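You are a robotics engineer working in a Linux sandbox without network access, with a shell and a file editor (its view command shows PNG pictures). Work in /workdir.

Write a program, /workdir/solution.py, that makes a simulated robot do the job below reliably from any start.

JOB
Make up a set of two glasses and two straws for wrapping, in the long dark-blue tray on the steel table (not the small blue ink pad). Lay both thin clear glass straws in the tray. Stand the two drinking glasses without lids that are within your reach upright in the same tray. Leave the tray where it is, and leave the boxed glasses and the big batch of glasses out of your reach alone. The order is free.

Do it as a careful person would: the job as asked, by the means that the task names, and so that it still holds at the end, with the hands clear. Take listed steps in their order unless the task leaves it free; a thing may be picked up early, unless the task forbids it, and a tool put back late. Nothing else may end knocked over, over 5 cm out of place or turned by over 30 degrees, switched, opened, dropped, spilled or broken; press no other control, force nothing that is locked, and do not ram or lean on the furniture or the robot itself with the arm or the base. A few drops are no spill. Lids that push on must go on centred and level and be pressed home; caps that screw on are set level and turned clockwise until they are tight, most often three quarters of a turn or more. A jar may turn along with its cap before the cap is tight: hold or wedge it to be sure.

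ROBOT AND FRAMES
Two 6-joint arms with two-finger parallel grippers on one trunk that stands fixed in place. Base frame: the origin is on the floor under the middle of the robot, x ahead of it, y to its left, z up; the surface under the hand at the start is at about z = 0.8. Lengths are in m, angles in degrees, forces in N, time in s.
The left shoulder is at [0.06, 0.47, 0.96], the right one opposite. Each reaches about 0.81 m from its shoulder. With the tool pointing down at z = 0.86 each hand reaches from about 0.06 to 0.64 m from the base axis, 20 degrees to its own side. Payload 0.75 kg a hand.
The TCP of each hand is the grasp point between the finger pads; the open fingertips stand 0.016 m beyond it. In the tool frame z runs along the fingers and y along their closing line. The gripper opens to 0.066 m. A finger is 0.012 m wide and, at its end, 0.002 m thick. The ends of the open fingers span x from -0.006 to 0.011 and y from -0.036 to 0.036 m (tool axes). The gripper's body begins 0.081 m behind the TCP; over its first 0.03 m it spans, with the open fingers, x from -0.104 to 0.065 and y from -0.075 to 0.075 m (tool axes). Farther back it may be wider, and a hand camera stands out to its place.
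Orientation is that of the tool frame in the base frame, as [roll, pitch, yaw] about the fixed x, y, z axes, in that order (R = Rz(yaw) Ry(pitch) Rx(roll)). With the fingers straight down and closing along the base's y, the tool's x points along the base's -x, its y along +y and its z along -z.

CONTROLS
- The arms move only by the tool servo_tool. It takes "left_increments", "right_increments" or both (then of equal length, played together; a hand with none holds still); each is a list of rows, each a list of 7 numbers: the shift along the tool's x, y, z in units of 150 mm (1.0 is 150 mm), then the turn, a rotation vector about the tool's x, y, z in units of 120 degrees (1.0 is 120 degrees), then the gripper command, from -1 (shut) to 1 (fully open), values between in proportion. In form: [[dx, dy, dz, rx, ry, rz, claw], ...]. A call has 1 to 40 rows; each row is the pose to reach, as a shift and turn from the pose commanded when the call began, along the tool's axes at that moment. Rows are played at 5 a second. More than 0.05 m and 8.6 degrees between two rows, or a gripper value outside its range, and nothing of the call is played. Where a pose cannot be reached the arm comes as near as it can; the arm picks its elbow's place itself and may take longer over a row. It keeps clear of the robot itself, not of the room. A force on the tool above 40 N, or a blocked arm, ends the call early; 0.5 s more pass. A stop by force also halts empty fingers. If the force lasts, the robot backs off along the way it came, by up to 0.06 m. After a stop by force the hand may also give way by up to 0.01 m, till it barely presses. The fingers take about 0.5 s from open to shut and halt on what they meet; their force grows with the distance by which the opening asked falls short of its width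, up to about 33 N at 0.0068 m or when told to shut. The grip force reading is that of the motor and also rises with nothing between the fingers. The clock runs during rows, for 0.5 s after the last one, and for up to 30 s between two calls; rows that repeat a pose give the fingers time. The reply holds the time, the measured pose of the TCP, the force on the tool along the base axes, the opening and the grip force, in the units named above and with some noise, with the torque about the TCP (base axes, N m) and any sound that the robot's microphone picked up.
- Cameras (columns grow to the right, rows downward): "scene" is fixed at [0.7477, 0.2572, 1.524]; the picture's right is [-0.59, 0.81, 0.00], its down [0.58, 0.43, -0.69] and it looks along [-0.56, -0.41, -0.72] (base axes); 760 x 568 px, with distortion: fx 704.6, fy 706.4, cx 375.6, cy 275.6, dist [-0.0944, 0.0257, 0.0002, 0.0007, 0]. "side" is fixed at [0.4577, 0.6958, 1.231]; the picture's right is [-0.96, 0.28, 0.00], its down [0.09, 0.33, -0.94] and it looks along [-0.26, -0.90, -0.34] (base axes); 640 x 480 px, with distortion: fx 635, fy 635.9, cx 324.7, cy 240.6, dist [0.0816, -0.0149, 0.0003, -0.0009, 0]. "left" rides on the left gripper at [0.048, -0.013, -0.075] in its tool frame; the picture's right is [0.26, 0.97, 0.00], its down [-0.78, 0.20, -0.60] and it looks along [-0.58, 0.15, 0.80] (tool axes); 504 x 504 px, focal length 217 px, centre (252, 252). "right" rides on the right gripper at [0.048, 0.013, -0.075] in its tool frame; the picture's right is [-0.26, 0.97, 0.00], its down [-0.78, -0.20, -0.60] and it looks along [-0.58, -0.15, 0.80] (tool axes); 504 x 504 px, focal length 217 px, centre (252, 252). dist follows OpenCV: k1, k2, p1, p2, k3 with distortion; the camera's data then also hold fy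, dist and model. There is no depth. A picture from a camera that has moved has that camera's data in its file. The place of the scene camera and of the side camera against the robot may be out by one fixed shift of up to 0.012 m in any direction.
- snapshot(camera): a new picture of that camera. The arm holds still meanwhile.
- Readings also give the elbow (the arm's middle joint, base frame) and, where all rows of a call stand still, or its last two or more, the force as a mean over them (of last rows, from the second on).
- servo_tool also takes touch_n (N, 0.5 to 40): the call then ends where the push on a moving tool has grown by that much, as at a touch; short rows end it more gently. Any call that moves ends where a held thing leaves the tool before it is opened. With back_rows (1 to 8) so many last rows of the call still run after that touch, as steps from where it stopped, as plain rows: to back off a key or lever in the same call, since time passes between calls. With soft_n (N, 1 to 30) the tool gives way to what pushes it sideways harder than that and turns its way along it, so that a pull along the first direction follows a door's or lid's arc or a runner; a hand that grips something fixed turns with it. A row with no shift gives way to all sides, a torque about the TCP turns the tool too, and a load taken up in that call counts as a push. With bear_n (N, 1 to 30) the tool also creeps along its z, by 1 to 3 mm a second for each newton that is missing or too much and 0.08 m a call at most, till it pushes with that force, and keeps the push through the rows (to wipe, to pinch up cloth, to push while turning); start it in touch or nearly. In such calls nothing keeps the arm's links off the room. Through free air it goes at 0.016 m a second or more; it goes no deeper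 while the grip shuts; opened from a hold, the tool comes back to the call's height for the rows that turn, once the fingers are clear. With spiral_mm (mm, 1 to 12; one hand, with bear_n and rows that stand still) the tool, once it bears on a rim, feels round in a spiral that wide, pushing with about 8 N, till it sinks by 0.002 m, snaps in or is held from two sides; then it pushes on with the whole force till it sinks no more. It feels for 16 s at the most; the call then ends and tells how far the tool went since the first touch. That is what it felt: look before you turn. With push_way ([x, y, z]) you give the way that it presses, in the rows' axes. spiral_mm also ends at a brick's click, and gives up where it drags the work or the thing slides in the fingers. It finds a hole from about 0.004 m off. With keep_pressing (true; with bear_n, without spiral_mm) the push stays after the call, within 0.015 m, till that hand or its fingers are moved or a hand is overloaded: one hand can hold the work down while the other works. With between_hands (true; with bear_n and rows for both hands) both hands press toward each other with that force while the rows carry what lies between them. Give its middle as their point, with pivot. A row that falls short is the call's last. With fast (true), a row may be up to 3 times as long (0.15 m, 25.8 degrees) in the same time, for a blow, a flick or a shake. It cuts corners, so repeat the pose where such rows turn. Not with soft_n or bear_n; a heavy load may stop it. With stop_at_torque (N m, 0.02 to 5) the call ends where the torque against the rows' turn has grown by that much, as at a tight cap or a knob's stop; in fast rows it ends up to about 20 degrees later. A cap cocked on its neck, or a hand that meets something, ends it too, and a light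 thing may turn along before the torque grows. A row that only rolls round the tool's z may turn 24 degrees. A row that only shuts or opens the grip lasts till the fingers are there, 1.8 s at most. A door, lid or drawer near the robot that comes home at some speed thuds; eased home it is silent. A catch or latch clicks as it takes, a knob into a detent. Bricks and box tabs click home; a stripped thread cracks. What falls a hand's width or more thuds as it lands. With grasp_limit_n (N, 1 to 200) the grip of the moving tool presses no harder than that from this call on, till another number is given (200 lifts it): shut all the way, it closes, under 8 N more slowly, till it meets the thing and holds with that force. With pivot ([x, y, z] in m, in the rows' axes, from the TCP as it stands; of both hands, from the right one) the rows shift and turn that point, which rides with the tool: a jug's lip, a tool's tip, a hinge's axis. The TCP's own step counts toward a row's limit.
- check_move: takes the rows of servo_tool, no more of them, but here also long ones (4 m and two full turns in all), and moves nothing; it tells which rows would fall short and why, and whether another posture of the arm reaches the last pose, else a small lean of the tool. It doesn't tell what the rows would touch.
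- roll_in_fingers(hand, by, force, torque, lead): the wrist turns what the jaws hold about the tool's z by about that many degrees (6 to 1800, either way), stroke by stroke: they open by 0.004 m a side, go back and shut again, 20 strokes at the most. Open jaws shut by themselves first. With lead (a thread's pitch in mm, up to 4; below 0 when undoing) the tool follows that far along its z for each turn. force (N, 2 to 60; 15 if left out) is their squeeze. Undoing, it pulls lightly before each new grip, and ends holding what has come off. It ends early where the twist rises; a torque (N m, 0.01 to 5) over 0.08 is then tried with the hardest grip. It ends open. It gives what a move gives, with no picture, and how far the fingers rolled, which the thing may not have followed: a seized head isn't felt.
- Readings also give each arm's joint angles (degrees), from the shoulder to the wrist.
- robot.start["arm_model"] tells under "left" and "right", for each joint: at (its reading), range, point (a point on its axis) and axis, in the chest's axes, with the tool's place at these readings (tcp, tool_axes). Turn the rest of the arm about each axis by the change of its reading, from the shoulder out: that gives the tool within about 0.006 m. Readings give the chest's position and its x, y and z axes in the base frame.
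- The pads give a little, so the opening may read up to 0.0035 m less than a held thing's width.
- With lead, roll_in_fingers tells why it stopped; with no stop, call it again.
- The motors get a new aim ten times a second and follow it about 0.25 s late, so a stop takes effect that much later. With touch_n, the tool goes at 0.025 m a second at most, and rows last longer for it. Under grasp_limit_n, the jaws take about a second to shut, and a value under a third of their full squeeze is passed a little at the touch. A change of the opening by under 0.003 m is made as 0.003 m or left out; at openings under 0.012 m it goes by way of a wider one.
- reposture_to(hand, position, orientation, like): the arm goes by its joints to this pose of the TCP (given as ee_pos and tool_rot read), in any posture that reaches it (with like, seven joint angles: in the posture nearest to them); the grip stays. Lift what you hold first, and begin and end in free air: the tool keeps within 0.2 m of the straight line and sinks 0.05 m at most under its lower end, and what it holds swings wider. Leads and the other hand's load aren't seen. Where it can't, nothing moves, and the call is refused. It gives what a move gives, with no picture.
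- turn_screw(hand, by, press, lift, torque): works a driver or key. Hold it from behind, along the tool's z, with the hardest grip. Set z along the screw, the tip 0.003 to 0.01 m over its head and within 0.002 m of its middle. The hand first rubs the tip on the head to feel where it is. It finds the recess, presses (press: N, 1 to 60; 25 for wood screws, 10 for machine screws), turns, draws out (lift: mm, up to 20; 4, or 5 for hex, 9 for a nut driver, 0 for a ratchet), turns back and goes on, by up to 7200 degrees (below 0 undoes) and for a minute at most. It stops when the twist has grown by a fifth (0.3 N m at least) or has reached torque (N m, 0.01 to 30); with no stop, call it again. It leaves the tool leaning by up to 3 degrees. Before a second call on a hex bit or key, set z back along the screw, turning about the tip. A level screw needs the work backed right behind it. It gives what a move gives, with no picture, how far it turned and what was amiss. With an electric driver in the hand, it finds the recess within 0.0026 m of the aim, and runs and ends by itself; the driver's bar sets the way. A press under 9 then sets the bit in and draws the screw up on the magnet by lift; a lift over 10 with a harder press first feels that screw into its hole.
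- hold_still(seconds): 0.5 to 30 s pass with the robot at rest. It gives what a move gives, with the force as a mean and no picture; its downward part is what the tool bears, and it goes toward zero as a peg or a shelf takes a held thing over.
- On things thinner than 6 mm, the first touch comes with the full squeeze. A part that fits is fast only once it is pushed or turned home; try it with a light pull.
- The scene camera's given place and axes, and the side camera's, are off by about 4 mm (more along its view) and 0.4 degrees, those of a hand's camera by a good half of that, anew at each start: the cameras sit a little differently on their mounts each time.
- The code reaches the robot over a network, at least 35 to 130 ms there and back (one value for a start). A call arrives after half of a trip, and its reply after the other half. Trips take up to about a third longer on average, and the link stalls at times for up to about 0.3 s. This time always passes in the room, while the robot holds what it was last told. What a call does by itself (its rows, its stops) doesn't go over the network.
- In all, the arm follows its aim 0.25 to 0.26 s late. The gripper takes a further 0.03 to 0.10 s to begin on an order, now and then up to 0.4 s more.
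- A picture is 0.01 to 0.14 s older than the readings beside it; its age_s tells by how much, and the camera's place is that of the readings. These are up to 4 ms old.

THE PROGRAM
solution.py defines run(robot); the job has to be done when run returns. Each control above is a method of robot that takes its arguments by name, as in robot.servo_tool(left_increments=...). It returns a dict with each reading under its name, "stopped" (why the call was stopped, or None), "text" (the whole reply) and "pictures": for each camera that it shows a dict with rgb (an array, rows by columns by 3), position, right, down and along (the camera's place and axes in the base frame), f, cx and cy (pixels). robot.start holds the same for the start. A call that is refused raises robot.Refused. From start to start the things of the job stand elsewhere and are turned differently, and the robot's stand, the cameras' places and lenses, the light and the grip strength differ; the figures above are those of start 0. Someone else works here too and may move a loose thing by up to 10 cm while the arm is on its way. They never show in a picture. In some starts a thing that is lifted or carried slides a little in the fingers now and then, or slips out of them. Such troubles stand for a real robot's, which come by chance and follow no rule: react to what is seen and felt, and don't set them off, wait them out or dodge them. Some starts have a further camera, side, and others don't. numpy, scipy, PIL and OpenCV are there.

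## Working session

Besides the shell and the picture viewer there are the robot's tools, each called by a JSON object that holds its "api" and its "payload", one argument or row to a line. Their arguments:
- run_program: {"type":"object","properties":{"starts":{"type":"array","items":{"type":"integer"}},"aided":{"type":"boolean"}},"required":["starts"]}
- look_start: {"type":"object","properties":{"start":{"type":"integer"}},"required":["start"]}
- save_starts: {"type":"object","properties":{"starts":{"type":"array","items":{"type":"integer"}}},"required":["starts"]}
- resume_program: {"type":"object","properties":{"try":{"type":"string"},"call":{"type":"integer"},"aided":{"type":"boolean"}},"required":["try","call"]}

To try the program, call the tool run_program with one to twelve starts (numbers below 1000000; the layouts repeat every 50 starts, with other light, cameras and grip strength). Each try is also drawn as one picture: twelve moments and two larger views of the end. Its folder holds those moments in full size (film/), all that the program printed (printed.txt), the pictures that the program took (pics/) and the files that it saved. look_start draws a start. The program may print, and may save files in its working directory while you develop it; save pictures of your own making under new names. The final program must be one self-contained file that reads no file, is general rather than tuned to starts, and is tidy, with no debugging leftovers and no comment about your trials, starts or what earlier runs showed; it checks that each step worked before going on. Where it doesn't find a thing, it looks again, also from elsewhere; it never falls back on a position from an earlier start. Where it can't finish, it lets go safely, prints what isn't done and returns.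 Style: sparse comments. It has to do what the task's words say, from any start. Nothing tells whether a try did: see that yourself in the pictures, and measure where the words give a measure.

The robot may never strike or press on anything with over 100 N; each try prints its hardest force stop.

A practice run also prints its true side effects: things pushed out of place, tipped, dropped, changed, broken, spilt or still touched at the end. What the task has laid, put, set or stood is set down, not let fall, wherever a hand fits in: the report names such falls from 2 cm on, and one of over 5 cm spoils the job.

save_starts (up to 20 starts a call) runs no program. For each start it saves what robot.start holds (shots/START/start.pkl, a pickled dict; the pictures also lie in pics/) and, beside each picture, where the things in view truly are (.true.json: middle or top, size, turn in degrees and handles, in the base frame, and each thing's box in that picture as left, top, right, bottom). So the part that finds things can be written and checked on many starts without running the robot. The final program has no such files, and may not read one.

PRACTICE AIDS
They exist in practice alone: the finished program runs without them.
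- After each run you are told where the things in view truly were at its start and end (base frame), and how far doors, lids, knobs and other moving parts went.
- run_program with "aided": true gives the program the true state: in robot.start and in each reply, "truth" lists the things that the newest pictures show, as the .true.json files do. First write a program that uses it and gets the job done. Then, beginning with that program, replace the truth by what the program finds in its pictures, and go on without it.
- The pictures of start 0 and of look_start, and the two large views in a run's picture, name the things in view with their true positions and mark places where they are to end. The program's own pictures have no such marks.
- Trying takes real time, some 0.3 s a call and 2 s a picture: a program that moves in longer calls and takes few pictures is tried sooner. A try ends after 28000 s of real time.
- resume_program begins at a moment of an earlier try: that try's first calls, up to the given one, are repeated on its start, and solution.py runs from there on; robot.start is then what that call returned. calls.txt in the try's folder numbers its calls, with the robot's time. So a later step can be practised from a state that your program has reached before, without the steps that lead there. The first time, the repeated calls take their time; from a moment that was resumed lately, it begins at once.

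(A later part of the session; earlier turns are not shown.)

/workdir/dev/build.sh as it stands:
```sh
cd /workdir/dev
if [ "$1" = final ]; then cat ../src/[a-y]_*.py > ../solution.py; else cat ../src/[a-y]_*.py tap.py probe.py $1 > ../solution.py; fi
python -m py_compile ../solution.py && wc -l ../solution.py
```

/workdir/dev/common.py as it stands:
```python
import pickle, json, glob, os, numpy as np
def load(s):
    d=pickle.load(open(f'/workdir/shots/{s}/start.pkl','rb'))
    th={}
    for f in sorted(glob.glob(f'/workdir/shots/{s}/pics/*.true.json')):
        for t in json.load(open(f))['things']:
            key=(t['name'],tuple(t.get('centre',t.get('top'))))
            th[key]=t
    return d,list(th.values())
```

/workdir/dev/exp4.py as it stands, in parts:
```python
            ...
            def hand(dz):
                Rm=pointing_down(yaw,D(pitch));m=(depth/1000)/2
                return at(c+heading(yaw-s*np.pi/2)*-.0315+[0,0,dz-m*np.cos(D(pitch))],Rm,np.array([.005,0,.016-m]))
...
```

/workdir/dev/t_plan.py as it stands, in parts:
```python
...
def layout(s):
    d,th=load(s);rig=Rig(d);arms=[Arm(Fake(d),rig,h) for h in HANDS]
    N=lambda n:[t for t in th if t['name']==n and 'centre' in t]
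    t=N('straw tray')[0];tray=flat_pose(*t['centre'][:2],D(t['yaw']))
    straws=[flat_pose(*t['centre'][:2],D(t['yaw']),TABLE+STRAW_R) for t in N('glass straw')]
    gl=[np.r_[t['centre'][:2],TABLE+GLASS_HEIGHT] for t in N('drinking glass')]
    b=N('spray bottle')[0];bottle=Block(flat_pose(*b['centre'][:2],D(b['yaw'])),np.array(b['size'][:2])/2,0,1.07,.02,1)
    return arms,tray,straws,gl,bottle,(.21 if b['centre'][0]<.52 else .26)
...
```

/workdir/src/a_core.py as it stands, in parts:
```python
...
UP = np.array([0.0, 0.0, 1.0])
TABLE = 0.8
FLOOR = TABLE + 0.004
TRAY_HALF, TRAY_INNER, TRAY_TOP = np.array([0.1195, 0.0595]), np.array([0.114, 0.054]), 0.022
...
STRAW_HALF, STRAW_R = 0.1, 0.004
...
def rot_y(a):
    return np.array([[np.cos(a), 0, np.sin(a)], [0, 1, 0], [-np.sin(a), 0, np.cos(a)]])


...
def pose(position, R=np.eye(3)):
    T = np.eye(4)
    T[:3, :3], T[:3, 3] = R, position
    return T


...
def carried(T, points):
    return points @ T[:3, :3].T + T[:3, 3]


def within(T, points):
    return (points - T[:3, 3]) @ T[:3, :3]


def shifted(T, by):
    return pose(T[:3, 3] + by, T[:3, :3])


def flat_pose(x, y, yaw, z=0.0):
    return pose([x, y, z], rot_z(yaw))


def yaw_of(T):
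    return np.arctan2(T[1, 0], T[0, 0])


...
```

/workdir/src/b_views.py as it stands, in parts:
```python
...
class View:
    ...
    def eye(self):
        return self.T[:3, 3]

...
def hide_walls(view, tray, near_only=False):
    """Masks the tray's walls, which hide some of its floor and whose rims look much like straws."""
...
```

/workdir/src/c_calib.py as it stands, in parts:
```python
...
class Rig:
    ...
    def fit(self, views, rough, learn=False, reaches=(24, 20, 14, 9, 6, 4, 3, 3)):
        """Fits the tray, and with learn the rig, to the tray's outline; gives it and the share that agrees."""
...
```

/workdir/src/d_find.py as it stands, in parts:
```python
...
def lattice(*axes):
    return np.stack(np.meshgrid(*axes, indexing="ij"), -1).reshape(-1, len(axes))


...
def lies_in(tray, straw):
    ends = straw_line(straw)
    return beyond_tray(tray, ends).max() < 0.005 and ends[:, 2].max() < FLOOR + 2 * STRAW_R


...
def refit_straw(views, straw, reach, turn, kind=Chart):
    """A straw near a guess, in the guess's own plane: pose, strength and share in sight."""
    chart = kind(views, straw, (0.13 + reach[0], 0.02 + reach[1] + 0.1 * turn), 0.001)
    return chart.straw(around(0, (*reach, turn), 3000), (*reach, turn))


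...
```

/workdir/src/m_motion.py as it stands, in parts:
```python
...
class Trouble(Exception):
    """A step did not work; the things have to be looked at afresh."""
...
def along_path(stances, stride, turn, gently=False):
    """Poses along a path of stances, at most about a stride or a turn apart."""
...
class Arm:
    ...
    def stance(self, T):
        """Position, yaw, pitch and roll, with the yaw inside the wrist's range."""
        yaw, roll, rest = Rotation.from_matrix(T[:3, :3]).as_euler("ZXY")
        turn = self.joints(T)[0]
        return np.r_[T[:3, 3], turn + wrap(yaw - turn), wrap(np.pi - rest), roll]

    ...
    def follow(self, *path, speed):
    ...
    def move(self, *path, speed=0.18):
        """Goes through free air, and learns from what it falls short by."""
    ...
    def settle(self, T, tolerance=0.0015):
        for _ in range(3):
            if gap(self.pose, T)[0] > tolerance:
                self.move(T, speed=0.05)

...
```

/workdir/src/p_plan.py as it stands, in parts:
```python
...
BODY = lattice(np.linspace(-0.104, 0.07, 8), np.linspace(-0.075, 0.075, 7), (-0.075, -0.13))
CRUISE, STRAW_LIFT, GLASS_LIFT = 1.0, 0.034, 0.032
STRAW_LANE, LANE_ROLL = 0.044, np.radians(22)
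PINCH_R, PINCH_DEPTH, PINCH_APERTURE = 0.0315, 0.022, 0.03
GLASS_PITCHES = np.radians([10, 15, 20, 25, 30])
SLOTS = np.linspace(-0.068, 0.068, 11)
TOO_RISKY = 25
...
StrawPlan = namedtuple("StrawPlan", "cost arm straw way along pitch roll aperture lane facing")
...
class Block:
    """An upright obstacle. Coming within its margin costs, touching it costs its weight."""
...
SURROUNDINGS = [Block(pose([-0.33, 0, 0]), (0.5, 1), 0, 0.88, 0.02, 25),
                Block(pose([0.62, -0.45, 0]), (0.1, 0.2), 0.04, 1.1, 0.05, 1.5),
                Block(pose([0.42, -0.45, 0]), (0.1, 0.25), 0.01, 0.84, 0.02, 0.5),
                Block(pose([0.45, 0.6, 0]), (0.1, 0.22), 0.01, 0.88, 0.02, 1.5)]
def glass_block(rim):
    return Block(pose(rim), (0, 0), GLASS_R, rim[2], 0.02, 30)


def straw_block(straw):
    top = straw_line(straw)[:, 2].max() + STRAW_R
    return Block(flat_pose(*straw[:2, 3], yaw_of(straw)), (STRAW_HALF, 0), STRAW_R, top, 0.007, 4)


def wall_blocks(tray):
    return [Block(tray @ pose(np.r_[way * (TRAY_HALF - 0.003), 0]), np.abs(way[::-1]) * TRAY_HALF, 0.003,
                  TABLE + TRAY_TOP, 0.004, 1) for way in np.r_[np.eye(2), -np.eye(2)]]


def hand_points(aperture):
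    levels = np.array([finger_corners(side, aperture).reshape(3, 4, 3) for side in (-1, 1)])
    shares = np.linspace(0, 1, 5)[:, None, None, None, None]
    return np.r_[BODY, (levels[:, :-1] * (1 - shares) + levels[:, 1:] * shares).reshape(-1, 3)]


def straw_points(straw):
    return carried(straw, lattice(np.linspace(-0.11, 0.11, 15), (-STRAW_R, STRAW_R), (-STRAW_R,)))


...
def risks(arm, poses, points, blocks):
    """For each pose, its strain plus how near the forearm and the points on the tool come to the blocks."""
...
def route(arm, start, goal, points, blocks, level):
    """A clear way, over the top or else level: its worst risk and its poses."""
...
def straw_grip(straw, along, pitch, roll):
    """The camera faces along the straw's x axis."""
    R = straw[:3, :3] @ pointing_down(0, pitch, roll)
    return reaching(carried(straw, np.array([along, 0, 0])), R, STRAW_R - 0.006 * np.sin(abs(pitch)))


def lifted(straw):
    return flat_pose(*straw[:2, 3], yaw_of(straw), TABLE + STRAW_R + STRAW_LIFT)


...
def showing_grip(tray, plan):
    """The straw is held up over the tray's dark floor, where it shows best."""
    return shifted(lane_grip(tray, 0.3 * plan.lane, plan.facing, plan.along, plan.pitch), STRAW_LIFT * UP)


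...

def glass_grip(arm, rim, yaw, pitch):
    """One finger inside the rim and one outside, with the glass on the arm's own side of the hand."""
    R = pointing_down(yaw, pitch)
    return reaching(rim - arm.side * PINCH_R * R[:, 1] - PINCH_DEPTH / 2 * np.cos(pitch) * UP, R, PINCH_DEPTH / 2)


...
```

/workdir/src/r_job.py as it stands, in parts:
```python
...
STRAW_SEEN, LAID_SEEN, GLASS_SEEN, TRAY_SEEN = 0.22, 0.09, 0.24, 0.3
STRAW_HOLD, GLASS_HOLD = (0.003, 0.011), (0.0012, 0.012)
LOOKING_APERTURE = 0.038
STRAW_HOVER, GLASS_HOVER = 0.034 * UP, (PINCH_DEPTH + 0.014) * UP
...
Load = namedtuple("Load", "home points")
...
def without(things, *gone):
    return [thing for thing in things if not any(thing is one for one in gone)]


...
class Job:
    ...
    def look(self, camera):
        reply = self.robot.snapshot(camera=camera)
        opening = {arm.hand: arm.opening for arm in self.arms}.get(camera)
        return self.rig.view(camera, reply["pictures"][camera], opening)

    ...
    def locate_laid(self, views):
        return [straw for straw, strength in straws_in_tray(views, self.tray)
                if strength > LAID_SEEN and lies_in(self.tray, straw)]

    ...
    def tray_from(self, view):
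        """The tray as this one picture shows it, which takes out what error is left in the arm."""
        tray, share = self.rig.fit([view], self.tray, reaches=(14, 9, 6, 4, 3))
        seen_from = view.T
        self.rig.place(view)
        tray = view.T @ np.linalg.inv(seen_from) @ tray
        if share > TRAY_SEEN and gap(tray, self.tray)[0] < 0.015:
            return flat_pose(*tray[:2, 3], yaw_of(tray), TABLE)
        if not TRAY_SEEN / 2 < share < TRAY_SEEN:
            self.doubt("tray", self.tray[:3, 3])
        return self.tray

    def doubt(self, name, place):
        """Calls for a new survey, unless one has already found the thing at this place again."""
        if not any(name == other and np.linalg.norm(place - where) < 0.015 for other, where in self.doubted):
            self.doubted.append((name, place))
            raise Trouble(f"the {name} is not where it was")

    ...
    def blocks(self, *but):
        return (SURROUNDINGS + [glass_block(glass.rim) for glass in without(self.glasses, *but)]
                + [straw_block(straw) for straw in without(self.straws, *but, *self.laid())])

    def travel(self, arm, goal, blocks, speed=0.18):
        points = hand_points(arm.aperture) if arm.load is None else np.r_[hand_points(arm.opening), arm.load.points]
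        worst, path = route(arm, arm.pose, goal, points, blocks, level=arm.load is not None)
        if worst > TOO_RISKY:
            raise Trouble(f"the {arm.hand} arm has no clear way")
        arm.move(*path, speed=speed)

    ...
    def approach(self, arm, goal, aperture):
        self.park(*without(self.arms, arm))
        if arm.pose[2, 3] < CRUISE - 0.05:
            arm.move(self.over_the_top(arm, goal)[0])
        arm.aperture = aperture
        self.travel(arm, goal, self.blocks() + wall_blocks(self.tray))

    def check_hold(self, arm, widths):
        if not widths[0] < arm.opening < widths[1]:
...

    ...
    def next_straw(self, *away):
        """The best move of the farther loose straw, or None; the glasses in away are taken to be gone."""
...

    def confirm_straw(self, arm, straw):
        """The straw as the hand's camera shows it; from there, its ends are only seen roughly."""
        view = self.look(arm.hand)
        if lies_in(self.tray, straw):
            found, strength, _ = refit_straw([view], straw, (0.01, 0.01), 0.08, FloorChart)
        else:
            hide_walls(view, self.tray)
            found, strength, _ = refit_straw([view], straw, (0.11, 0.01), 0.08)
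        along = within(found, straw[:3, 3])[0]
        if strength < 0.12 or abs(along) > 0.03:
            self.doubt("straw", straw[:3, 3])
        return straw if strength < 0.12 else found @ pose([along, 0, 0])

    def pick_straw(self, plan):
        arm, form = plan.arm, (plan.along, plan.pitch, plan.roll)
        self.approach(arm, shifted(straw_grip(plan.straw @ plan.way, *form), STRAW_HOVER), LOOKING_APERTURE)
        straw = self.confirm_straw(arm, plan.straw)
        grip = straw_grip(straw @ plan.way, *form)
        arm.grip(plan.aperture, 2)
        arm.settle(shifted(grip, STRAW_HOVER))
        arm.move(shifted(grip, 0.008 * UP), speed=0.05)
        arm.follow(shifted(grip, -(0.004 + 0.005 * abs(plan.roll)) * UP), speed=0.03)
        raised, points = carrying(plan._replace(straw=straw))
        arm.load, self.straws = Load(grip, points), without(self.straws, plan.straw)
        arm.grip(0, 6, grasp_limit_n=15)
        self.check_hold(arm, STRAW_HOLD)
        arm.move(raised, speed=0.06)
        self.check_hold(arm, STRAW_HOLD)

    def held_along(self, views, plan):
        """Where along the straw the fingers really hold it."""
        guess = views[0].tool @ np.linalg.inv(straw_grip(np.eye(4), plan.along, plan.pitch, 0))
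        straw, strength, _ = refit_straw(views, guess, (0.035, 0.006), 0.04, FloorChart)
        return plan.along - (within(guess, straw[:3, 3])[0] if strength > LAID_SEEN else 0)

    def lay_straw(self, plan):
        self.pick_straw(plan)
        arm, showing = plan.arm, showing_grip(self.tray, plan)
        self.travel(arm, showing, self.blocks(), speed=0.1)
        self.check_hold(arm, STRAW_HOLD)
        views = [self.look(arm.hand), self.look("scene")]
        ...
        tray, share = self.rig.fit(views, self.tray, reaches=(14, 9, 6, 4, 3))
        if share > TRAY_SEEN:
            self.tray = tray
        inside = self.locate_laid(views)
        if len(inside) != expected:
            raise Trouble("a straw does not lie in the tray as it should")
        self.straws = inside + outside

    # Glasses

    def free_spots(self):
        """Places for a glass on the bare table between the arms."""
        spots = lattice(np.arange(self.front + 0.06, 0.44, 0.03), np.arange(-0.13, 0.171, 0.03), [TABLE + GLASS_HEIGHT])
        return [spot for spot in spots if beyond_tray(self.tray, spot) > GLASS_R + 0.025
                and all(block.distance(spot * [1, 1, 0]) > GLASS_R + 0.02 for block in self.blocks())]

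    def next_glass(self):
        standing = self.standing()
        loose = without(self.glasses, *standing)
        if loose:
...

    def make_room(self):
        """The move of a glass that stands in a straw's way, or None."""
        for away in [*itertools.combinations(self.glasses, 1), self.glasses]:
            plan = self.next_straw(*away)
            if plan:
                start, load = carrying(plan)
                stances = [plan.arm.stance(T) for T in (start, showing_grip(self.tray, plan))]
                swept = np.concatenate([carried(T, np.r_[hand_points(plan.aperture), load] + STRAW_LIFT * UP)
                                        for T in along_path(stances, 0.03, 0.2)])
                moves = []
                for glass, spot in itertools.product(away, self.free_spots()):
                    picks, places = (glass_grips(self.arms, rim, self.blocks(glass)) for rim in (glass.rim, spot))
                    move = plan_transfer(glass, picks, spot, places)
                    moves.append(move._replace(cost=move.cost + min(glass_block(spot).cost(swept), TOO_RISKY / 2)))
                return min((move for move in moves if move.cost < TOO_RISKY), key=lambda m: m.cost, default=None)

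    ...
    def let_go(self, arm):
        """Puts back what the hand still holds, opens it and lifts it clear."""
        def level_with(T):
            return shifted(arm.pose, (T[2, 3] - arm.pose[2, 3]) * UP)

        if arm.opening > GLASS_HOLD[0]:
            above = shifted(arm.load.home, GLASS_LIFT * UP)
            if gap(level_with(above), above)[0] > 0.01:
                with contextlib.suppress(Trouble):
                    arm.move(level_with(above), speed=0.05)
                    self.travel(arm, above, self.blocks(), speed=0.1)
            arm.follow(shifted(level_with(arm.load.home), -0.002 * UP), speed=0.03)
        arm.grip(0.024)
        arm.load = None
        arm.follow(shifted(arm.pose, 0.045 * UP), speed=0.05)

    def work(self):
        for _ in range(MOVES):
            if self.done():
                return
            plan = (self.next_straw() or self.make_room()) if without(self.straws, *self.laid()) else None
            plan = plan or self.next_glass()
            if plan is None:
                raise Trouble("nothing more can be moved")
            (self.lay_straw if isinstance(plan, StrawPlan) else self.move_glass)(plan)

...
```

```bash
cd /workdir/dev; ls; cat tap.py probe.py summ.py rep.py jumps.py; ls ../runs
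```

```text
ba.py
base.py
build.sh
cal.py
common.py
crop.jpg
crop.py
depth.py
design.py
ends.py
exp1.py
exp2.py
exp3.py
exp4.py
exp5.py
exp6.py
exp7.py
expbase.py
extra.py
fing.py
fing2.py
fit.py
fit2.py
fr.py
fr2.py
geo.py
getcal.py
jumps.py
lag.py
lag2.py
lag3.py
lag4.py
lag5.py
laid.py
lay.py
lay0.png
lay1.png
lay2.py
lib.py
ph.py
pics.py
probe.py
prof.py
reach.py
rep.py
s.txt
scene0.jpg
scene1.jpg
scene2.jpg
scene3.jpg
sfm.py
sfm_004_start1.pkl
sfm_004_start2.pkl
sfm_004_start3.pkl
sheet.jpg
sheet.py
side.jpg
st.py
summ.py
t.py
t_along.py
t_cal.py
t_dim.py
t_find.py
t_find2.py
t_floor.py
t_glass.py
t_held.py
t_job.py
t_laid.py
t_line.py
t_line2.py
t_mask.py
t_plan.py
t_prof.py
t_shape.py
t_shape2.py
t_surv.py
t_surv2.py
tap.py
vt.py
z.jpg
z.py
import pickle
class Tap:
    def __init__(s,robot):
        s.robot=robot;s.start=robot.start;s.Refused=robot.Refused;s.log=[('start',{},s.strip(robot.start))];s.last=robot.start;s.tag=''
    def strip(s,r):
        r=dict(r);r['pictures']={c:{k:(v if k!='rgb' else cv2.imencode('.png',v)[1]) for k,v in p.items()} for c,p in r.get('pictures',{}).items()}
        return r
    def __getattr__(s,name):
        def f(**kw):
            r=getattr(s.robot,name)(**kw);s.log.append((name,dict(kw,tag=s.tag),s.strip(r)));s.last=r;return r
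        return f
    def save(s): pickle.dump(s.log,open('log.pkl','wb'))
    def true(s,name): return [t for t in s.last.get('truth',[]) if t['name']==name and 'centre' in t]
np.set_printoptions(suppress=True,linewidth=200,precision=1)
import sys,traceback
ROUNDS=5
EV=[]
def _spy(owner,name,show=None):
    f=owner[name] if isinstance(owner,dict) else getattr(owner,name)
    def g(*a,**k):
        old=TAP.tag
        if not isinstance(owner,dict):TAP.tag=name
        try:out=f(*a,**k)
        finally:TAP.tag=old
        if show:EV.append((name,len(TAP.log)-1,show(a,k,out)))
        return out
    if isinstance(owner,dict):owner[name]=g
    else:setattr(owner,name,g)
def _plain(p):return p and {k:(v.hand if k=='arm' else v.rim if k=='glass' else v) for k,v in p._asdict().items()}
G_=globals()
_spy(G_,'fit_glass',lambda a,k,o:(a[1:],o));_spy(G_,'refit_straw',lambda a,k,o:(a[1:4],o,TAP.tag))
for n in('straws_at','straws_in_tray','find_glasses'):_spy(G_,n,lambda a,k,o:list(o))
_spy(G_,'leaning_straw',lambda a,k,o:[o])
for n in('next_straw','next_glass','make_room'):_spy(Job,n,lambda a,k,o:_plain(o))
_spy(Job,'tray_from',lambda a,k,o:o)
_spy(Job,'survey',lambda a,k,o:(list(a[0].straws),[tuple(g) for g in a[0].glasses],len(a[0].laid()),len(a[0].standing())))
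_fit=Rig.fit
def _f(s,views,rough,learn=False,**k):
    o=_fit(s,views,rough,learn,**k);EV.append(('fit',len(TAP.log)-1,(len(views),learn,o,dict(s.offset),dict(s.slip))));return o
Rig.fit=_f
for n in('lay_straw','pick_straw','move_glass','pick_glass','confirm_straw','held_along','confirm_laid','confirm_glass','held_glass','let_go','approach'):_spy(Job,n)
_T=Trouble.__init__
def _ti(s,*a):_T(s,*a);EV.append(('trouble',len(TAP.log)-1,a[0]))
Trouble.__init__=_ti
def run(robot):
    global TAP
    TAP=Tap(robot)
    try:Job(TAP).run()
    finally:TAP.save();pickle.dump(EV,open('ev.pkl','wb'))
from rep import *
def final(log,name):
    for i in range(len(log)-1,0,-1):
        t=things(log,i,name)
        if len(t)==(1 if 'tray' in name else 2):return t
def summary(run):
    log,ev=load_run(run);G,Tt,tray=gauge(log,ev);t=final(log,'straw tray')[0];E=flat_pose(*t['centre'][:2],np.radians(t['yaw']),TABLE)
    mm=lambda t:'(%.0f,%.1f,%.0f'%tuple(within(E,np.array(t['centre']))*1000)
    o=f"{run} calls {len(log)} tray {gap(E,Tt)[0]*1000:.0f}mm {D(wrap(yaw(E)-yaw(Tt),np.pi)):.0f}d S "+' '.join(mm(s)+f" y{wrap(s['yaw']-t['yaw'],180):.0f} t{s['tilt']:.0f})" for s in final(log,'glass straw'))+' G '+' '.join(mm(s)+f" t{s['tilt']:.0f})" for s in final(log,'drinking glass'))
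    o+=' grips '+' '.join(f"{r[('left' if 'left_increments' in kw else 'right')+'_opening']*1000:.1f}" for n,kw,r in log if kw.get('grasp_limit_n')==15)
    o+=' '+str([(p['along'],round(D(p['pitch'])),round(D(p['roll']))) for n,i,p in ev if n=='next_straw' and p])
    print(o)
    for n,i,x in ev:
        if n=='trouble':print('     trouble',i,x[:110])
if __name__=='__main__':
    for a in sys.argv[1:]:
        for f in sorted(glob.glob(f'/workdir/runs/{a}*')):summary(os.path.basename(f))
from lib import *
import os
np.set_printoptions(precision=1)
D=np.degrees
def yaw(T):return np.arctan2(T[1,0],T[0,0])
def load_run(run):
    return pickle.load(open(f'/workdir/runs/{run}/log.pkl','rb')),pickle.load(open(f'/workdir/runs/{run}/ev.pkl','rb'))
def things(log,i,name):
    return [t for t in log[i][2].get('truth') or [] if t['name']==name and 'centre' in t]
def gauge(log,ev):
    n,i,o=[e for e in ev if e[0]=='fit' and e[2][1]][0];tray=o[2][0]
    t=[t for k in range(i,0,-1) for t in things(log,k,'straw tray')][0]
    Tt=flat_pose(*t["centre"][:2],yaw(tray)+wrap(np.radians(t["yaw"])-yaw(tray),np.pi),TABLE)
    return tray@np.linalg.inv(Tt),Tt,tray
def rig_at(log,ev,i):
    st=dict(log[0][2]);rig=Rig(st);o=[e for e in ev if e[0]=='fit' and e[2][0]>1]
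    o=([e for e in o if e[1]<=i] or o)[-1][2];rig.offset,rig.slip=o[3],o[4];return rig
def view_at(log,ev,i):
    rig=rig_at(log,ev,i);(c,p),=log[i][2]['pictures'].items();p=dict(p,rgb=cv2.imdecode(p['rgb'],1) if p['rgb'].ndim<3 else p['rgb'])
    last=[r for n,kw,r in log[:i+1] if 'left_opening' in r][-1]
    return rig,rig.view(c,p,last.get(c+'_opening',0))
def report(run,full=False):
    log,ev=load_run(run);G,Tt,tray=gauge(log,ev);Ti=np.linalg.inv(Tt);Gi=np.linalg.inv(G)
    def state(i):
        o=[]
        for n in('glass straw','drinking glass','straw tray'):
            for t in things(log,i,n):
                p=carried(Ti,np.array(t['centre']))*1000
                if n=='straw tray' and np.abs(p[:2]).max()<2:continue
                o.append(f"{n[-5:].strip()[0]}({p[0]:.0f},{p[1]:.0f},{p[2]:.0f}"+(f" y{D(wrap(np.radians(t['yaw'])-yaw(Tt),np.pi)):.0f}" if n!='drinking glass' else '')+(f" t{t['tilt']:.0f})" if t.get('tilt') else ')'))
        return o
    def serr(i,T):
        T=Gi@T;c=things(log,i,'glass straw')
        if not c:return '?'
        t=min(c,key=lambda t:np.linalg.norm(T[:3,3]-t['centre']));E=np.linalg.inv(T)@flat_pose(*t['centre'][:2],np.radians(t['yaw']),t['centre'][2])
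        return f"[{E[0,3]*1000:.0f} {E[1,3]*1000:.0f} {D(wrap(yaw(E),np.pi)):.1f}]"
    def gerr(i,rim,axis=UP):
        p=carried(Gi,rim-.073*axis);c=things(log,i,'drinking glass')
        if not c:return '?'
        t=min(c,key=lambda t:np.linalg.norm(p-t['centre']));return f"{((np.array(t['centre'])-p)*1000).round().astype(int)} t{D(tilt(axis)):.1f}/{t.get('tilt')}"
    mm=lambda v:(within(tray,v[:3,3] if v.ndim>1 else v)[:2]*1000).round().astype(int)
    lines=[]
    for n,i,o in ev:
        if n=='fit':
            if not(o[1] or o[2][1]<.4):continue
            s=f'{o[0]} learn={o[1]} share {o[2][1]:.2f} d{mm(o[2][0])}'
        elif n=='tray_from':s=f'{mm(o)} {D(yaw(o)-yaw(tray)):.1f}'
        elif n in('straws_at','straws_in_tray','find_glasses','leaning_straw'):s=' '.join(f'{st:.2f} {mm(T)}' for T,st in o)
        elif n=='refit_straw':
            if o[2]=='survey':continue
            s=f'{o[2]} str {o[1][1]:.2f} share {o[1][2]:.2f} err {serr(i,o[1][0])} guess err {serr(i,o[0][0])}'
        elif n=='fit_glass':s=f'str {o[1][2]:.2f} err {gerr(i,*o[1][:2])} guess {gerr(i,*o[0][:2])}'
        elif n in('next_straw','next_glass','make_room') and o:s=' '.join(f"{k}={v if isinstance(v,str) else (round(D(v)) if k in('pitch','roll','yaw','spot_yaw') else mm(v) if np.ndim(v) else round(v,3))}" for k,v in o.items() if k!='way')
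        elif n=='survey':s=' '.join(f's{mm(T)}z{(T[2,3]-.8)*1000:.0f}' for T in o[0])+' '+' '.join(f'g{mm(r)}t{D(tilt(a)):.0f}' for r,a in o[1])+f' laid {o[2]} standing {o[3]}'
        else:s=str(o)
        lines.append((i,1,f'{n} {s}'))
    last=[]
    for i,(n,kw,r) in enumerate(log):
        if r.get('stopped'):lines.append((i,0,'STOP '+r['stopped'][:70]))
        s=state(i);new=' '.join(x for x in s if x not in last);last=list(dict.fromkeys(s+([] if len(s)>4 else last)))[:6]
        if full and n=='servo_tool' and(kw.get('tag')!='survey' or new):
            h='left' if 'left_increments' in kw else 'right';rig=rig_at(log,ev,i);C=rig.chain[h];T=C.tool(C.joints(read_pose(r,h))+rig.offset[h])
            lines.append((i,0,f"    {kw['tag'][:10]} {h[0]} n{len(kw[h+'_increments'])} tip {(within(tray,carried(T,TIP))*1000).round().astype(int)} op {r[h+'_opening']*1000:.1f} F{np.linalg.norm(r[h+'_ft_force']):.0f} {new}"))
        elif n=='snapshot' and kw.get('tag')!='survey' and new:lines.append((i,0,f"  pic {kw['camera']} {new}"))
    print('==',run)
    for i,_,s in sorted(lines,key=lambda l:l[:2]):
        if full in(False,True) or full[0]<=i<=full[1]:print(i,s)
def true_tray(log,ev,i):
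    G,Tt,tray=gauge(log,ev);t=[t for k in range(i,0,-1) for t in things(log,k,'straw tray')][0]
    return G@flat_pose(*t['centre'][:2],yaw(Tt)+wrap(np.radians(t["yaw"])-yaw(Tt),np.pi),TABLE)
if __name__=='__main__':
    report(sys.argv[1],tuple(map(int,sys.argv[2:4])) if sys.argv[2:] else False)
from rep import *
for a in sys.argv[1:]:
  for f in sorted(glob.glob(f'/workdir/runs/{a}*/log.pkl')):
    log=pickle.load(open(f,'rb'));last={}
    for i,(n,kw,r) in enumerate(log):
        for name in('glass straw','drinking glass','straw tray'):
            c=things(log,i,name)
            if len(c)!=(1 if 'tray' in name else 2):continue
            c=np.array([t['centre'] for t in c])
            if name in last:
                j,o=last[name]
                for k in range(len(c)):
                    d=np.linalg.norm(o-c[k],axis=1).min()
                    held=any(log[m][2].get(h+'_opening',1)<.012 for m in range(j,i+1) for h in HANDS)
                    if d>.015 and (not held or name=='straw tray'):print(f.split('/')[3],j,i,kw.get('tag'),name,k,((c[k]-o[np.linalg.norm(o-c[k],axis=1).argmin()])*1000).round())
            last[name]=i,c
003_start4
004_start1
004_start2
004_start3
005_start4
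006_start1
006_start4
007_start0
007_start10
007_start16
007_start17
007_start20
007_start25
007_start31
007_start35
007_start5
007_start6
008_start10
008_start6
009_start1
009_start22
010_start1
010_start22
011_start1
011_start20
011_start22
011_start6
012_start0
012_start2
012_start3
012_start4
012_start5
012_start7
012_start8
012_start9
013_start7
014_start7
015_start7
016_start7
017_start7
018_start2
019_start7
020_start2
021_start2
022_start2
023_start2
024_start10
024_start11
024_start12
024_start13
024_start14
024_start15
024_start16
024_start17
024_start18
024_start19
024_start21
024_start8
```

```bash
cd /workdir; cp -r src src_bak_024; python - <<'EOF'
import re
def sub(path, old, new):
    s=open(path).read(); assert s.count(old)==1,(path,old,s.count(old)); open(path,'w').write(s.replace(old,new))
P='src/p_plan.py'; J='src/r_job.py'
sub(P,"CRUISE, STRAW_LIFT, GLASS_LIFT = 1.0, 0.034, 0.032","CRUISE, STRAW_LIFT, GLASS_LIFT = 1.0, 0.037, 0.032")
sub(P,'''def wall_blocks(tray):
    return [Block(tray @ pose(np.r_[way * (TRAY_HALF - 0.003), 0]), np.abs(way[::-1]) * TRAY_HALF, 0.003,
                  TABLE + TRAY_TOP, 0.004, 1) for way in np.r_[np.eye(2), -np.eye(2)]]
''','''def wall_blocks(tray, weight=1):
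    return [Block(tray @ pose(np.r_[way * (TRAY_HALF - 0.003), 0]), np.abs(way[::-1]) * TRAY_HALF, 0.003,
                  TABLE + TRAY_TOP, 0.004, weight) for way in np.r_[np.eye(2), -np.eye(2)]]
''')
sub(P,'''def straw_points(straw):''','''def between_fingers(aperture):
    return lattice((-0.004, 0.013), np.linspace(-0.5, 0.5, 9) * (aperture - 0.004), (0.017, 0.008, 0))


def straw_points(straw):''')
s=open(P).read()
a=s.index("def lifted(straw):"); b=s.index("def glass_grip(arm")
s=s[:a]+'''def aloft(straw, along):
    """A straw as it is carried, with its longer end the higher, since that droops."""
    return flat_pose(*straw[:2, 3], yaw_of(straw), TABLE + STRAW_R + STRAW_LIFT) @ pose(0, rot_y(1.4 * along))


def lane_grips(tray, lane, facing, along, pitch):
    """The straw is shown over the tray's dark floor, held over its lane, and laid with the fingers leaning outward."""
    shown, laid = (tray @ flat_pose(0, share * lane * STRAW_LANE, np.pi * (facing < 0), FLOOR + STRAW_R - TABLE)
                   for share in (0.3, 1))
    return [straw_grip(straw, along, pitch, share * lane * facing * LANE_ROLL)
            for straw, share in ((aloft(shown, along), 0.3), (aloft(laid, along), 1), (laid, 1))]


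def laying(tray, plan):
    return lane_grips(tray, plan.lane, plan.facing, plan.along, plan.pitch)


def carrying(plan):
    """The tool's pose with the straw just lifted, and the straw's points in the tool's frame."""
    straw = aloft(plan.straw @ plan.way, plan.along)
    grip = straw_grip(straw, plan.along, plan.pitch, plan.roll)
    return grip, within(grip, straw_points(straw))


def straw_picks(arm, tray, straw, along, pitch, blocks):
    """The few best ways to close the fingers on a straw at one point, with no wall between them."""
    options = list(itertools.product((np.eye(4), flat_pose(0, 0, np.pi)), np.radians([0, -12, 12, -22, 22])))
    grips, picks = [straw_grip(straw @ way, along, pitch, roll) for way, roll in options], []
    for aperture, extra in ((0.032, 0), (0.02, 1), (0.015, 3)):
        gaps = np.array([carried(grip, between_fingers(aperture)) for grip in grips])
        costs = risks(arm, grips, hand_points(aperture), blocks + wall_blocks(tray))
        costs += extra + sum(wall.cost(gaps) for wall in wall_blocks(tray, 6))
        picks += [(cost + 14 * roll ** 2, grip, way, roll, aperture)
                  for cost, grip, (way, roll) in zip(costs, grips, options)]
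    return sorted(picks, key=lambda pick: pick[0])[:6]


def plan_straw(arms, tray, straw, lane, blocks):
    """The best way to take a straw to one side of the tray, or None."""
    plans = []
    for arm, along, pitch in itertools.product(arms, STRAW_ALONGS, STRAW_PITCHES):
        picks = straw_picks(arm, tray, straw, along, pitch, blocks)
        for facing in (-1, 1):
            poses = lane_grips(tray, lane, facing, along, pitch)
            base = risks(arm, poses, hand_points(0.014), blocks).max() + 12 * (pitch - np.radians(12)) ** 2
            base += max(50 * (along + 0.05), -150 * (along + 0.05))
            for cost, grip, way, roll, aperture in picks:
                cost += base + 0.5 * (arm.stance(poses[-1])[3] - arm.stance(grip)[3]) ** 2
                plans.append(StrawPlan(cost, arm, straw, way, along, pitch, roll, aperture, lane, facing))
    best = None
    for plan in sorted(plans, key=lambda p: p.cost)[:12]:
        if plan.cost < (best.cost if best else TOO_RISKY):
            start, load = carrying(plan)
            worst, _ = route(plan.arm, start, laying(tray, plan)[0], np.r_[hand_points(0.008), load], blocks, True)
            if plan.cost + worst / 2 < (best.cost if best else TOO_RISKY):
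                best = plan._replace(cost=plan.cost + worst / 2)
    return best


'''+s[b:]
s=s.replace("STRAW_LANE, LANE_ROLL = 0.044, np.radians(22)\n","STRAW_LANE, LANE_ROLL = 0.044, np.radians(22)\nSTRAW_ALONGS, STRAW_PITCHES = (-0.075, -0.05, -0.03, 0, 0.03), np.radians([0, 10, 20, 30])\n")
open(P,'w').write(s)

sub(J,"STRAW_HOLD, GLASS_HOLD = (0.003, 0.011)","STRAW_HOLD, GLASS_HOLD = (0.0053, 0.0082)")
sub(J,"if not TRAY_SEEN / 2 < share < TRAY_SEEN:","if not TRAY_SEEN / 2 < share <= TRAY_SEEN:")
s=open(J).read()
a=s.index("    def confirm_straw("); b=s.index("    # Glasses\n")
s=s[:a]+'''    def confirm_straw(self, arm, straw):
        """The straw as the hand's camera shows it; from there, its ends are only seen roughly."""
        view = self.look(arm.hand)
        if lies_in(self.tray, straw):
            found, strength, _ = refit_straw([view], straw, (0.01, 0.01), 0.08, FloorChart)
        else:
            hide_walls(view, self.tray)
            found, strength, _ = refit_straw([view], straw, (0.11, 0.01), 0.08)
        along = within(found, straw[:3, 3])[0]
        if strength < 0.12 or not -0.035 < along < 0.015:
            self.doubt("straw", straw[:3, 3])
        return straw if strength < 0.12 else found @ pose([along, 0, 0])

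    def pick_straw(self, plan):
        arm, straw, form = plan.arm, plan.straw @ plan.way, (plan.along, plan.pitch, plan.roll)
        self.approach(arm, shifted(straw_grip(straw, *form), STRAW_HOVER), LOOKING_APERTURE)
        for _ in range(2):
            straw = self.confirm_straw(arm, straw)
            grip = straw_grip(straw, *form)
            arm.settle(shifted(grip, STRAW_HOVER))
        arm.grip(plan.aperture, 2)
        arm.move(shifted(grip, 0.008 * UP), speed=0.05)
        arm.follow(shifted(grip, -(0.004 + 0.005 * abs(plan.roll)) * UP), speed=0.03)
        raised, points = carrying(plan._replace(straw=straw, way=np.eye(4)))
        arm.load, self.straws = Load(grip, points), without(self.straws, plan.straw)
        arm.grip(0, 6, grasp_limit_n=15)
        self.check_hold(arm, STRAW_HOLD)
        arm.move(raised, speed=0.06)
        self.check_hold(arm, STRAW_HOLD)

    def held_along(self, views, plan):
        """Where along the straw the fingers really hold it."""
        guess = views[0].tool @ np.linalg.inv(straw_grip(np.eye(4), plan.along, plan.pitch, 0))
        straw, strength, _ = refit_straw(views, guess, (0.1, 0.006), 0.04, FloorChart)
        return plan.along - (within(guess, straw[:3, 3])[0] if strength > LAID_SEEN else 0)

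    def lay_straw(self, plan):
        self.pick_straw(plan)
        arm, shown = plan.arm, laying(self.tray, plan)[0]
        self.travel(arm, shown, self.blocks(), speed=0.1)
        self.check_hold(arm, STRAW_HOLD)
        views = [self.look(arm.hand), self.look("scene")]
        tray = self.tray_from(views[0])
        plan = plan._replace(along=self.held_along(views, plan))
        arm.load = Load(arm.load.home, carrying(plan)[1])
        _, above, lay = laying(tray, plan)
        self.travel(arm, above, self.blocks(), speed=0.07)
        arm.settle(above, 0.003)
        self.check_hold(arm, STRAW_HOLD)
        arm.move(shifted(lay, 0.01 * UP), speed=0.05)
        arm.settle(shifted(lay, 0.01 * UP))
        arm.follow(lay, speed=0.03)
        arm.grip(0.014)
        arm.load = None
        arm.move(shifted(lay, 0.002 * plan.lane * tray[:3, 1] + 0.01 * UP), speed=0.025)
        arm.move(shifted(lay, 0.03 * UP), shifted(shown, 0.017 * UP), speed=0.06)
        self.confirm_laid(arm, tray)

    def confirm_laid(self, arm, tray):
        views = [self.look(arm.hand), self.look("scene")]
        outside = [straw for straw in self.straws if not lies_in(self.tray, straw)]
        expected = len(self.straws) - len(outside) + 1
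        tray, share = self.rig.fit(views, tray, reaches=(14, 9, 6, 4, 3))
        if share > TRAY_SEEN:
            self.tray = tray
        inside = self.locate_laid(views)
        if len(inside) != expected:
            raise Trouble("a straw does not lie in the tray as it should")
        self.straws = inside + outside

'''+s[b:]
open(J,'w').write(s)
sub(J,'''                stances = [plan.arm.stance(T) for T in (start, showing_grip(self.tray, plan))]
                swept = np.concatenate([carried(T, np.r_[hand_points(plan.aperture), load] + STRAW_LIFT * UP)
                                        for T in along_path(stances, 0.03, 0.2)])
''','''                stances = [plan.arm.stance(T) for T in (start, *laying(self.tray, plan))]
                points = np.r_[hand_points(plan.aperture), load]
                swept = np.concatenate([carried(T, points) for T in along_path(stances, 0.03, 0.2)])
''')
sub(J,'''                    arm.move(level_with(above), speed=0.05)
                    self.travel''','''                    arm.settle(level_with(above), 0.003)
                    self.travel''')
sub(J,'''            plan = (self.next_straw() or self.make_room()) if without(self.straws, *self.laid()) else None
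            plan = plan or self.next_glass()
''','''            plan = (self.next_straw() or self.make_room()) if without(self.straws, *self.laid()) else self.next_glass()
''')
EOF
cd dev; cat lib.py | head -30; cat t_job.py; cat t_plan.py; sh build.sh
```

```text
import glob,pickle,sys
exec(''.join(open(f).read() for f in sorted(glob.glob('/workdir/src/[a-y]_*.py'))))
from sheet import loadlog,sheet
np.set_printoptions(suppress=True,linewidth=200,precision=2)
def run_views(run,rig=None):
    log=loadlog(run);rig=rig or Rig(log[0][2]);V=[];last=None
    for i,(n,kw,r) in enumerate(log):
        if 'left_opening' in r:last=r
        for c,p in r.get('pictures',{}).items():
            v=rig.view(c,p,last.get(c+'_opening',0));v.truth=r.get('truth');v.index=i;v.tag=kw.get('tag');v.reply=last;V.append(v)
    return rig,V,log
def truth(V,name):
    out={}
    for v in V:
        for t in v.truth or []:
            if t['name']==name and 'centre' in t: out[tuple(t['centre'])]=t
    return list(out.values())
def show(v,gamma=.7): return (255*(v.rgb[...,::-1]/255)**gamma).astype(np.uint8).copy()
def dots(im,uv,col,k=1):
    for p in uv:
        if np.abs(p).max()<5000: cv2.circle(im,tuple((((p+.5)*k-.5)*16).astype(int)),12,col,-1,cv2.LINE_AA,4)
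RUNS=[f'007_start{s}' for s in(0,5,6,10,16,17,20,25,31,35)]
def calibrated(run,count=None):
    rig,V,log=run_views(run);n=len(log[0][2]['pictures']);sub=V[n:][:count];tray,ag=rig.fit(sub,find_tray(sub),learn=True)
    t=truth(V[:n+3],'straw tray')[0];ty=np.arctan2(tray[1,0],tray[0,0])
    G=tray@np.linalg.inv(flat_pose(*t['centre'][:2],ty+wrap(np.radians(t['yaw'])-ty,np.pi),TABLE))
    for v in V[n+len(sub):]:rig.place(v)
    return rig,V,sub,tray,G
def draw_glass(v,T,rim,axis):
    im=show(v)
from rep import *
import time
class Fake:
    Refused=KeyError
    def __init__(s,d):s.start=d
def job_at(run,which=-1):
    log,ev=load_run(run);idx=[i for i,(n,kw,r) in enumerate(log) if n=='snapshot' and kw['tag']=='survey'];n=14+len(log[0][2]['pictures'])
    idx=[idx[k:k+n] for k in range(0,len(idx)-n+1,n)][which]
    job=Job(Fake(log[0][2]));job.rig=rig_at(log,ev,idx[-1])
    for a in job.arms:a.rig=job.rig
    V=[view_at(log,ev,i)[1] for i in idx];job.tray=gauge(log,ev)[2];job.tour=lambda vary:V
    return job,log,ev,idx,V
if __name__=='__main__':
  for run in sys.argv[1:]:
    for which in(0,-1):
        job,log,ev,idx,V=job_at(run,which);t0=time.time();job.survey(True);t1=time.time();G=gauge(log,ev)[0]
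        print(run,which,job.done(),round(t1-t0),[(within(job.tray,s[:3,3])*1000).round() for s in job.straws],[((within(job.tray,g.rim)*1000).round(),round(D(tilt(g.axis)))) for g in job.glasses])
        if which==0:p=job.next_straw();q=job.next_glass();print('   ',p.cost,q.cost,round(time.time()-t1))
from lib import *
from common import load
import time
D=np.radians
class Fake:
    def __init__(s,d):s.start=d
def layout(s):
    d,th=load(s);rig=Rig(d);arms=[Arm(Fake(d),rig,h) for h in HANDS]
    N=lambda n:[t for t in th if t['name']==n and 'centre' in t]
    t=N('straw tray')[0];tray=flat_pose(*t['centre'][:2],D(t['yaw']))
    straws=[flat_pose(*t['centre'][:2],D(t['yaw']),TABLE+STRAW_R) for t in N('glass straw')]
    gl=[np.r_[t['centre'][:2],TABLE+GLASS_HEIGHT] for t in N('drinking glass')]
    b=N('spray bottle')[0];bottle=Block(flat_pose(*b['centre'][:2],D(b['yaw'])),np.array(b['size'][:2])/2,0,1.07,.02,1)
    return arms,tray,straws,gl,bottle,(.21 if b['centre'][0]<.52 else .26)
if __name__=='__main__':
  for s in map(int,sys.argv[2:]) if sys.argv[2:] else range(40):
    arms,tray,straws,gl,bottle,front=layout(s);t0=time.time();o=''
    if sys.argv[1]=='s':
        P={(i,l):plan_straw(arms,tray,straws[i],l,SURROUNDINGS+[glass_block(g) for g in gl]+[straw_block(straws[1-i])]) for i in(0,1) for l in(-1,1)}
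        l=min((-1,1),key=lambda l:sum(p.cost if p else 99 for p in(P[0,l],P[1,-l])))
        for p in(P[0,l],P[1,-l]):
            if not p:o+=' | none';continue
            T=straw_grip(p.straw,p.along,p.pitch,p.roll);L=lane_grip(tray,p.lane,p.facing,p.along,p.pitch);H=hand_points(p.aperture)
            dg=[min(glass_block(g).distance(carried(X,H)).min() for g in gl)*1000 for X in(T,L)]
            o+=f" | {p.cost:4.1f} {p.arm.hand[0]} a{p.along*1000:3.0f} p{np.degrees(p.pitch):2.0f} r{np.degrees(p.roll):3.0f} ap{p.aperture*1000:.0f} yaw{np.degrees(p.arm.stance(T)[3]):4.0f}>{np.degrees(p.arm.stance(L)[3]):4.0f} el{np.degrees(p.arm.joints(T)[2]):3.0f},{np.degrees(p.arm.joints(L)[2]):3.0f} g{dg[0]:3.0f},{dg[1]:3.0f}"
    else:
        spots=[p for p in lattice(np.arange(front+.06,.42,.035),np.arange(-.1,.12,.035),[TABLE+GLASS_HEIGHT]) if tray_block(tray).distance(p*[1,1,0])>GLASS_R+.02 and all(np.linalg.norm(p-g)>.095 for g in gl)]
        c,M=plan_glasses(arms,tray,gl,[],spots,SURROUNDINGS);o=f' {c:.1f} n{len(spots)}'
        for p,slot in M:
            T=[glass_grip(p.arm,r,y,p.pitch) for r,y in((p.rim,p.yaw),(p.spot,p.spot_yaw))]
            o+=f" | {p.cost:4.1f} {p.arm.hand[0]} slot{slot*1000:4.0f} {'direct' if in_tray(tray,p.spot) else p.spot[:2]} p{np.degrees(p.pitch):2.0f} el{[int(np.degrees(p.arm.joints(shifted(X,GLASS_LIFT*UP))[2])) for X in T]} b{min(bottle.distance(carried(X,BODY)).min() for X in T)*1000:.0f}"
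    print(s,o,round(time.time()-t0,1))
1565 ../solution.py
```

```bash
cd /workdir/dev; nproc; cat > t_plan2.py <<'EOF'
from t_plan import *
from multiprocessing import Pool
def one(s):
    arms,tray,straws,gl,bottle,front=layout(s);t0=time.time();o=''
    straws.sort(key=lambda T:-T[0,3])
    P={(i,l):plan_straw(arms,tray,straws[i],l,SURROUNDINGS+[glass_block(g) for g in gl]+[straw_block(straws[1-i])]*(i==0)) for i in(0,1) for l in(-1,1)}
    l=min((-1,1),key=lambda l:sum(p.cost if p else 99 for p in(P[0,l],P[1,-l])))
    for p in(P[0,l],P[1,-l]):
        o+=' | none' if not p else f" | {p.cost:4.1f} {p.arm.hand[0]} a{p.along*1000:3.0f} p{np.degrees(p.pitch):2.0f} r{np.degrees(p.roll):3.0f} ap{p.aperture*1000:.0f}"
    return f'{s:2d}{o} {time.time()-t0:.0f}s'
if __name__=='__main__':
    with Pool(4) as p:R=p.map(one,range(40))
    for a,b in zip(R[:20],R[20:]):print(a,'  ',b)
EOF
OMP_NUM_THREADS=1 python t_plan2.py
```

```text
2
 0 | none | none 4s    20 | none | none 4s
 1 | none | none 4s    21 | none | none 4s
 2 | none | none 5s    22 | none | none 4s
 3 | none | none 4s    23 | none | none 4s
 4 | none | none 4s    24 | none | none 4s
 5 | none | none 4s    25 | none | none 4s
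 6 | none | none 4s    26 | none | none 4s
 7 | none | none 4s    27 | none | none 4s
 8 | none | none 5s    28 | none | none 4s
 9 | none | none 4s    29 | none | none 4s
10 | none | none 5s    30 | none | none 4s
11 | none | none 4s    31 | none | none 4s
12 | none | none 5s    32 | none | none 4s
13 | none | none 4s    33 | none | none 4s
14 | none | none 4s    34 | none | none 4s
15 | none | none 5s    35 | none | none 4s
16 | none | none 4s    36 | none | none 2s
17 | none | none 4s    37 | none | none 2s
18 | none | none 4s    38 | none | none 2s
19 | none | none 4s    39 | none | none 2s
```

```bash
cd /workdir/dev; sed -i "s/tray=flat_pose(\*t\['centre'\]\[:2\],D(t\['yaw'\]))/tray=flat_pose(*t['centre'][:2],D(t['yaw']),TABLE)/" t_plan.py; sed -i 's/Pool(4)/Pool(2)/' t_plan2.py; OMP_NUM_THREADS=1 python t_plan2.py
```

```text
 0 |  5.3 r a-50 p 0 r 22 ap32 |  6.7 r a-30 p 0 r 12 ap32 8s    20 |  3.4 r a-30 p20 r  0 ap32 |  8.5 r a  0 p20 r  0 ap32 20s
 1 |  2.5 r a-50 p10 r  0 ap32 |  4.6 l a-30 p10 r  0 ap32 5s    21 |  0.8 r a-50 p10 r  0 ap32 |  0.3 r a-50 p10 r  0 ap32 2s
 2 |  2.3 l a-30 p10 r 12 ap32 |  1.5 l a-50 p 0 r-12 ap32 2s    22 |  0.8 l a-50 p10 r 12 ap32 |  0.0 l a-50 p10 r  0 ap32 2s
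 3 |  0.3 l a-50 p10 r  0 ap32 |  7.4 r a-50 p30 r  0 ap32 16s    23 |  2.8 r a-50 p10 r 12 ap32 |  4.0 l a-50 p20 r  0 ap32 3s
 4 |  5.6 l a  0 p30 r  0 ap32 |  3.2 l a-50 p 0 r-12 ap32 10s    24 |  1.5 l a-50 p10 r  0 ap32 |  1.2 l a-50 p10 r  0 ap32 2s
 5 |  1.4 r a-50 p30 r  0 ap32 |  2.4 l a-30 p10 r  0 ap32 2s    25 |  0.8 l a-50 p 0 r  0 ap32 |  0.5 l a-50 p10 r  0 ap32 2s
 6 |  4.3 l a-30 p 0 r 12 ap32 | 10.6 l a  0 p 0 r  0 ap20 4s    26 |  2.3 r a-50 p10 r  0 ap32 |  4.3 l a  0 p30 r  0 ap32 2s
 7 |  9.8 r a  0 p30 r-12 ap32 |  2.8 l a-50 p10 r-12 ap32 6s    27 |  2.0 l a-50 p 0 r  0 ap32 |  0.0 l a-50 p10 r  0 ap32 2s
 8 |  5.7 r a-30 p20 r 22 ap32 |  1.6 l a-50 p 0 r-12 ap32 3s    28 |  0.6 r a-50 p 0 r  0 ap32 |  1.2 r a-50 p 0 r 12 ap32 2s
 9 |  2.3 l a-50 p20 r  0 ap32 |  3.1 r a-50 p20 r 22 ap32 2s    29 |  1.1 r a-50 p 0 r  0 ap32 |  1.1 l a-30 p10 r  0 ap32 2s
10 |  2.5 l a-50 p10 r 12 ap32 |  3.2 l a-50 p10 r-22 ap32 2s    30 |  0.4 l a-50 p10 r  0 ap32 |  1.2 r a-50 p30 r  0 ap32 3s
11 |  0.4 l a-50 p10 r  0 ap32 |  1.5 r a-50 p20 r  0 ap32 2s    31 |  3.4 l a-30 p20 r  0 ap32 |  0.3 l a-50 p10 r  0 ap32 2s
12 |  1.0 r a-50 p 0 r  0 ap32 |  3.1 l a-50 p30 r-12 ap32 3s    32 |  0.0 r a-50 p10 r  0 ap32 |  1.7 l a-50 p 0 r-12 ap32 2s
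13 |  0.5 l a-50 p10 r  0 ap32 |  1.0 l a-50 p10 r-12 ap32 2s    33 |  0.6 l a-50 p 0 r  0 ap32 |  1.0 l a-50 p10 r-12 ap32 2s
14 |  2.8 l a-30 p20 r  0 ap32 |  2.6 l a-30 p10 r-12 ap32 2s    34 |  0.5 l a-50 p 0 r  0 ap32 |  1.7 l a-50 p 0 r-12 ap32 2s
15 |  3.7 l a-30 p20 r  0 ap32 |  4.8 l a  0 p20 r  0 ap32 2s    35 |  1.9 l a-30 p20 r  0 ap32 |  3.8 l a-50 p 0 r  0 ap32 2s
16 |  6.9 r a 30 p30 r  0 ap32 |  3.1 r a-30 p 0 r 12 ap32 9s    36 |  0.9 l a-50 p 0 r  0 ap32 |  2.0 l a-50 p 0 r-12 ap32 2s
17 |  5.2 l a-30 p 0 r  0 ap32 |  1.5 l a-50 p20 r  0 ap32 2s    37 |  2.3 l a-30 p10 r-12 ap32 |  0.5 l a-50 p 0 r  0 ap32 2s
18 |  1.2 l a-30 p10 r  0 ap32 |  3.6 l a-30 p 0 r-12 ap20 2s    38 |  1.6 r a-50 p20 r  0 ap32 |  0.4 r a-50 p10 r  0 ap32 4s
19 |  4.1 l a-30 p 0 r 12 ap32 |  3.5 l a-30 p 0 r 12 ap32 2s    39 |  5.0 l a-50 p30 r  0 ap32 |  3.6 l a-50 p10 r-22 ap32 2s
```

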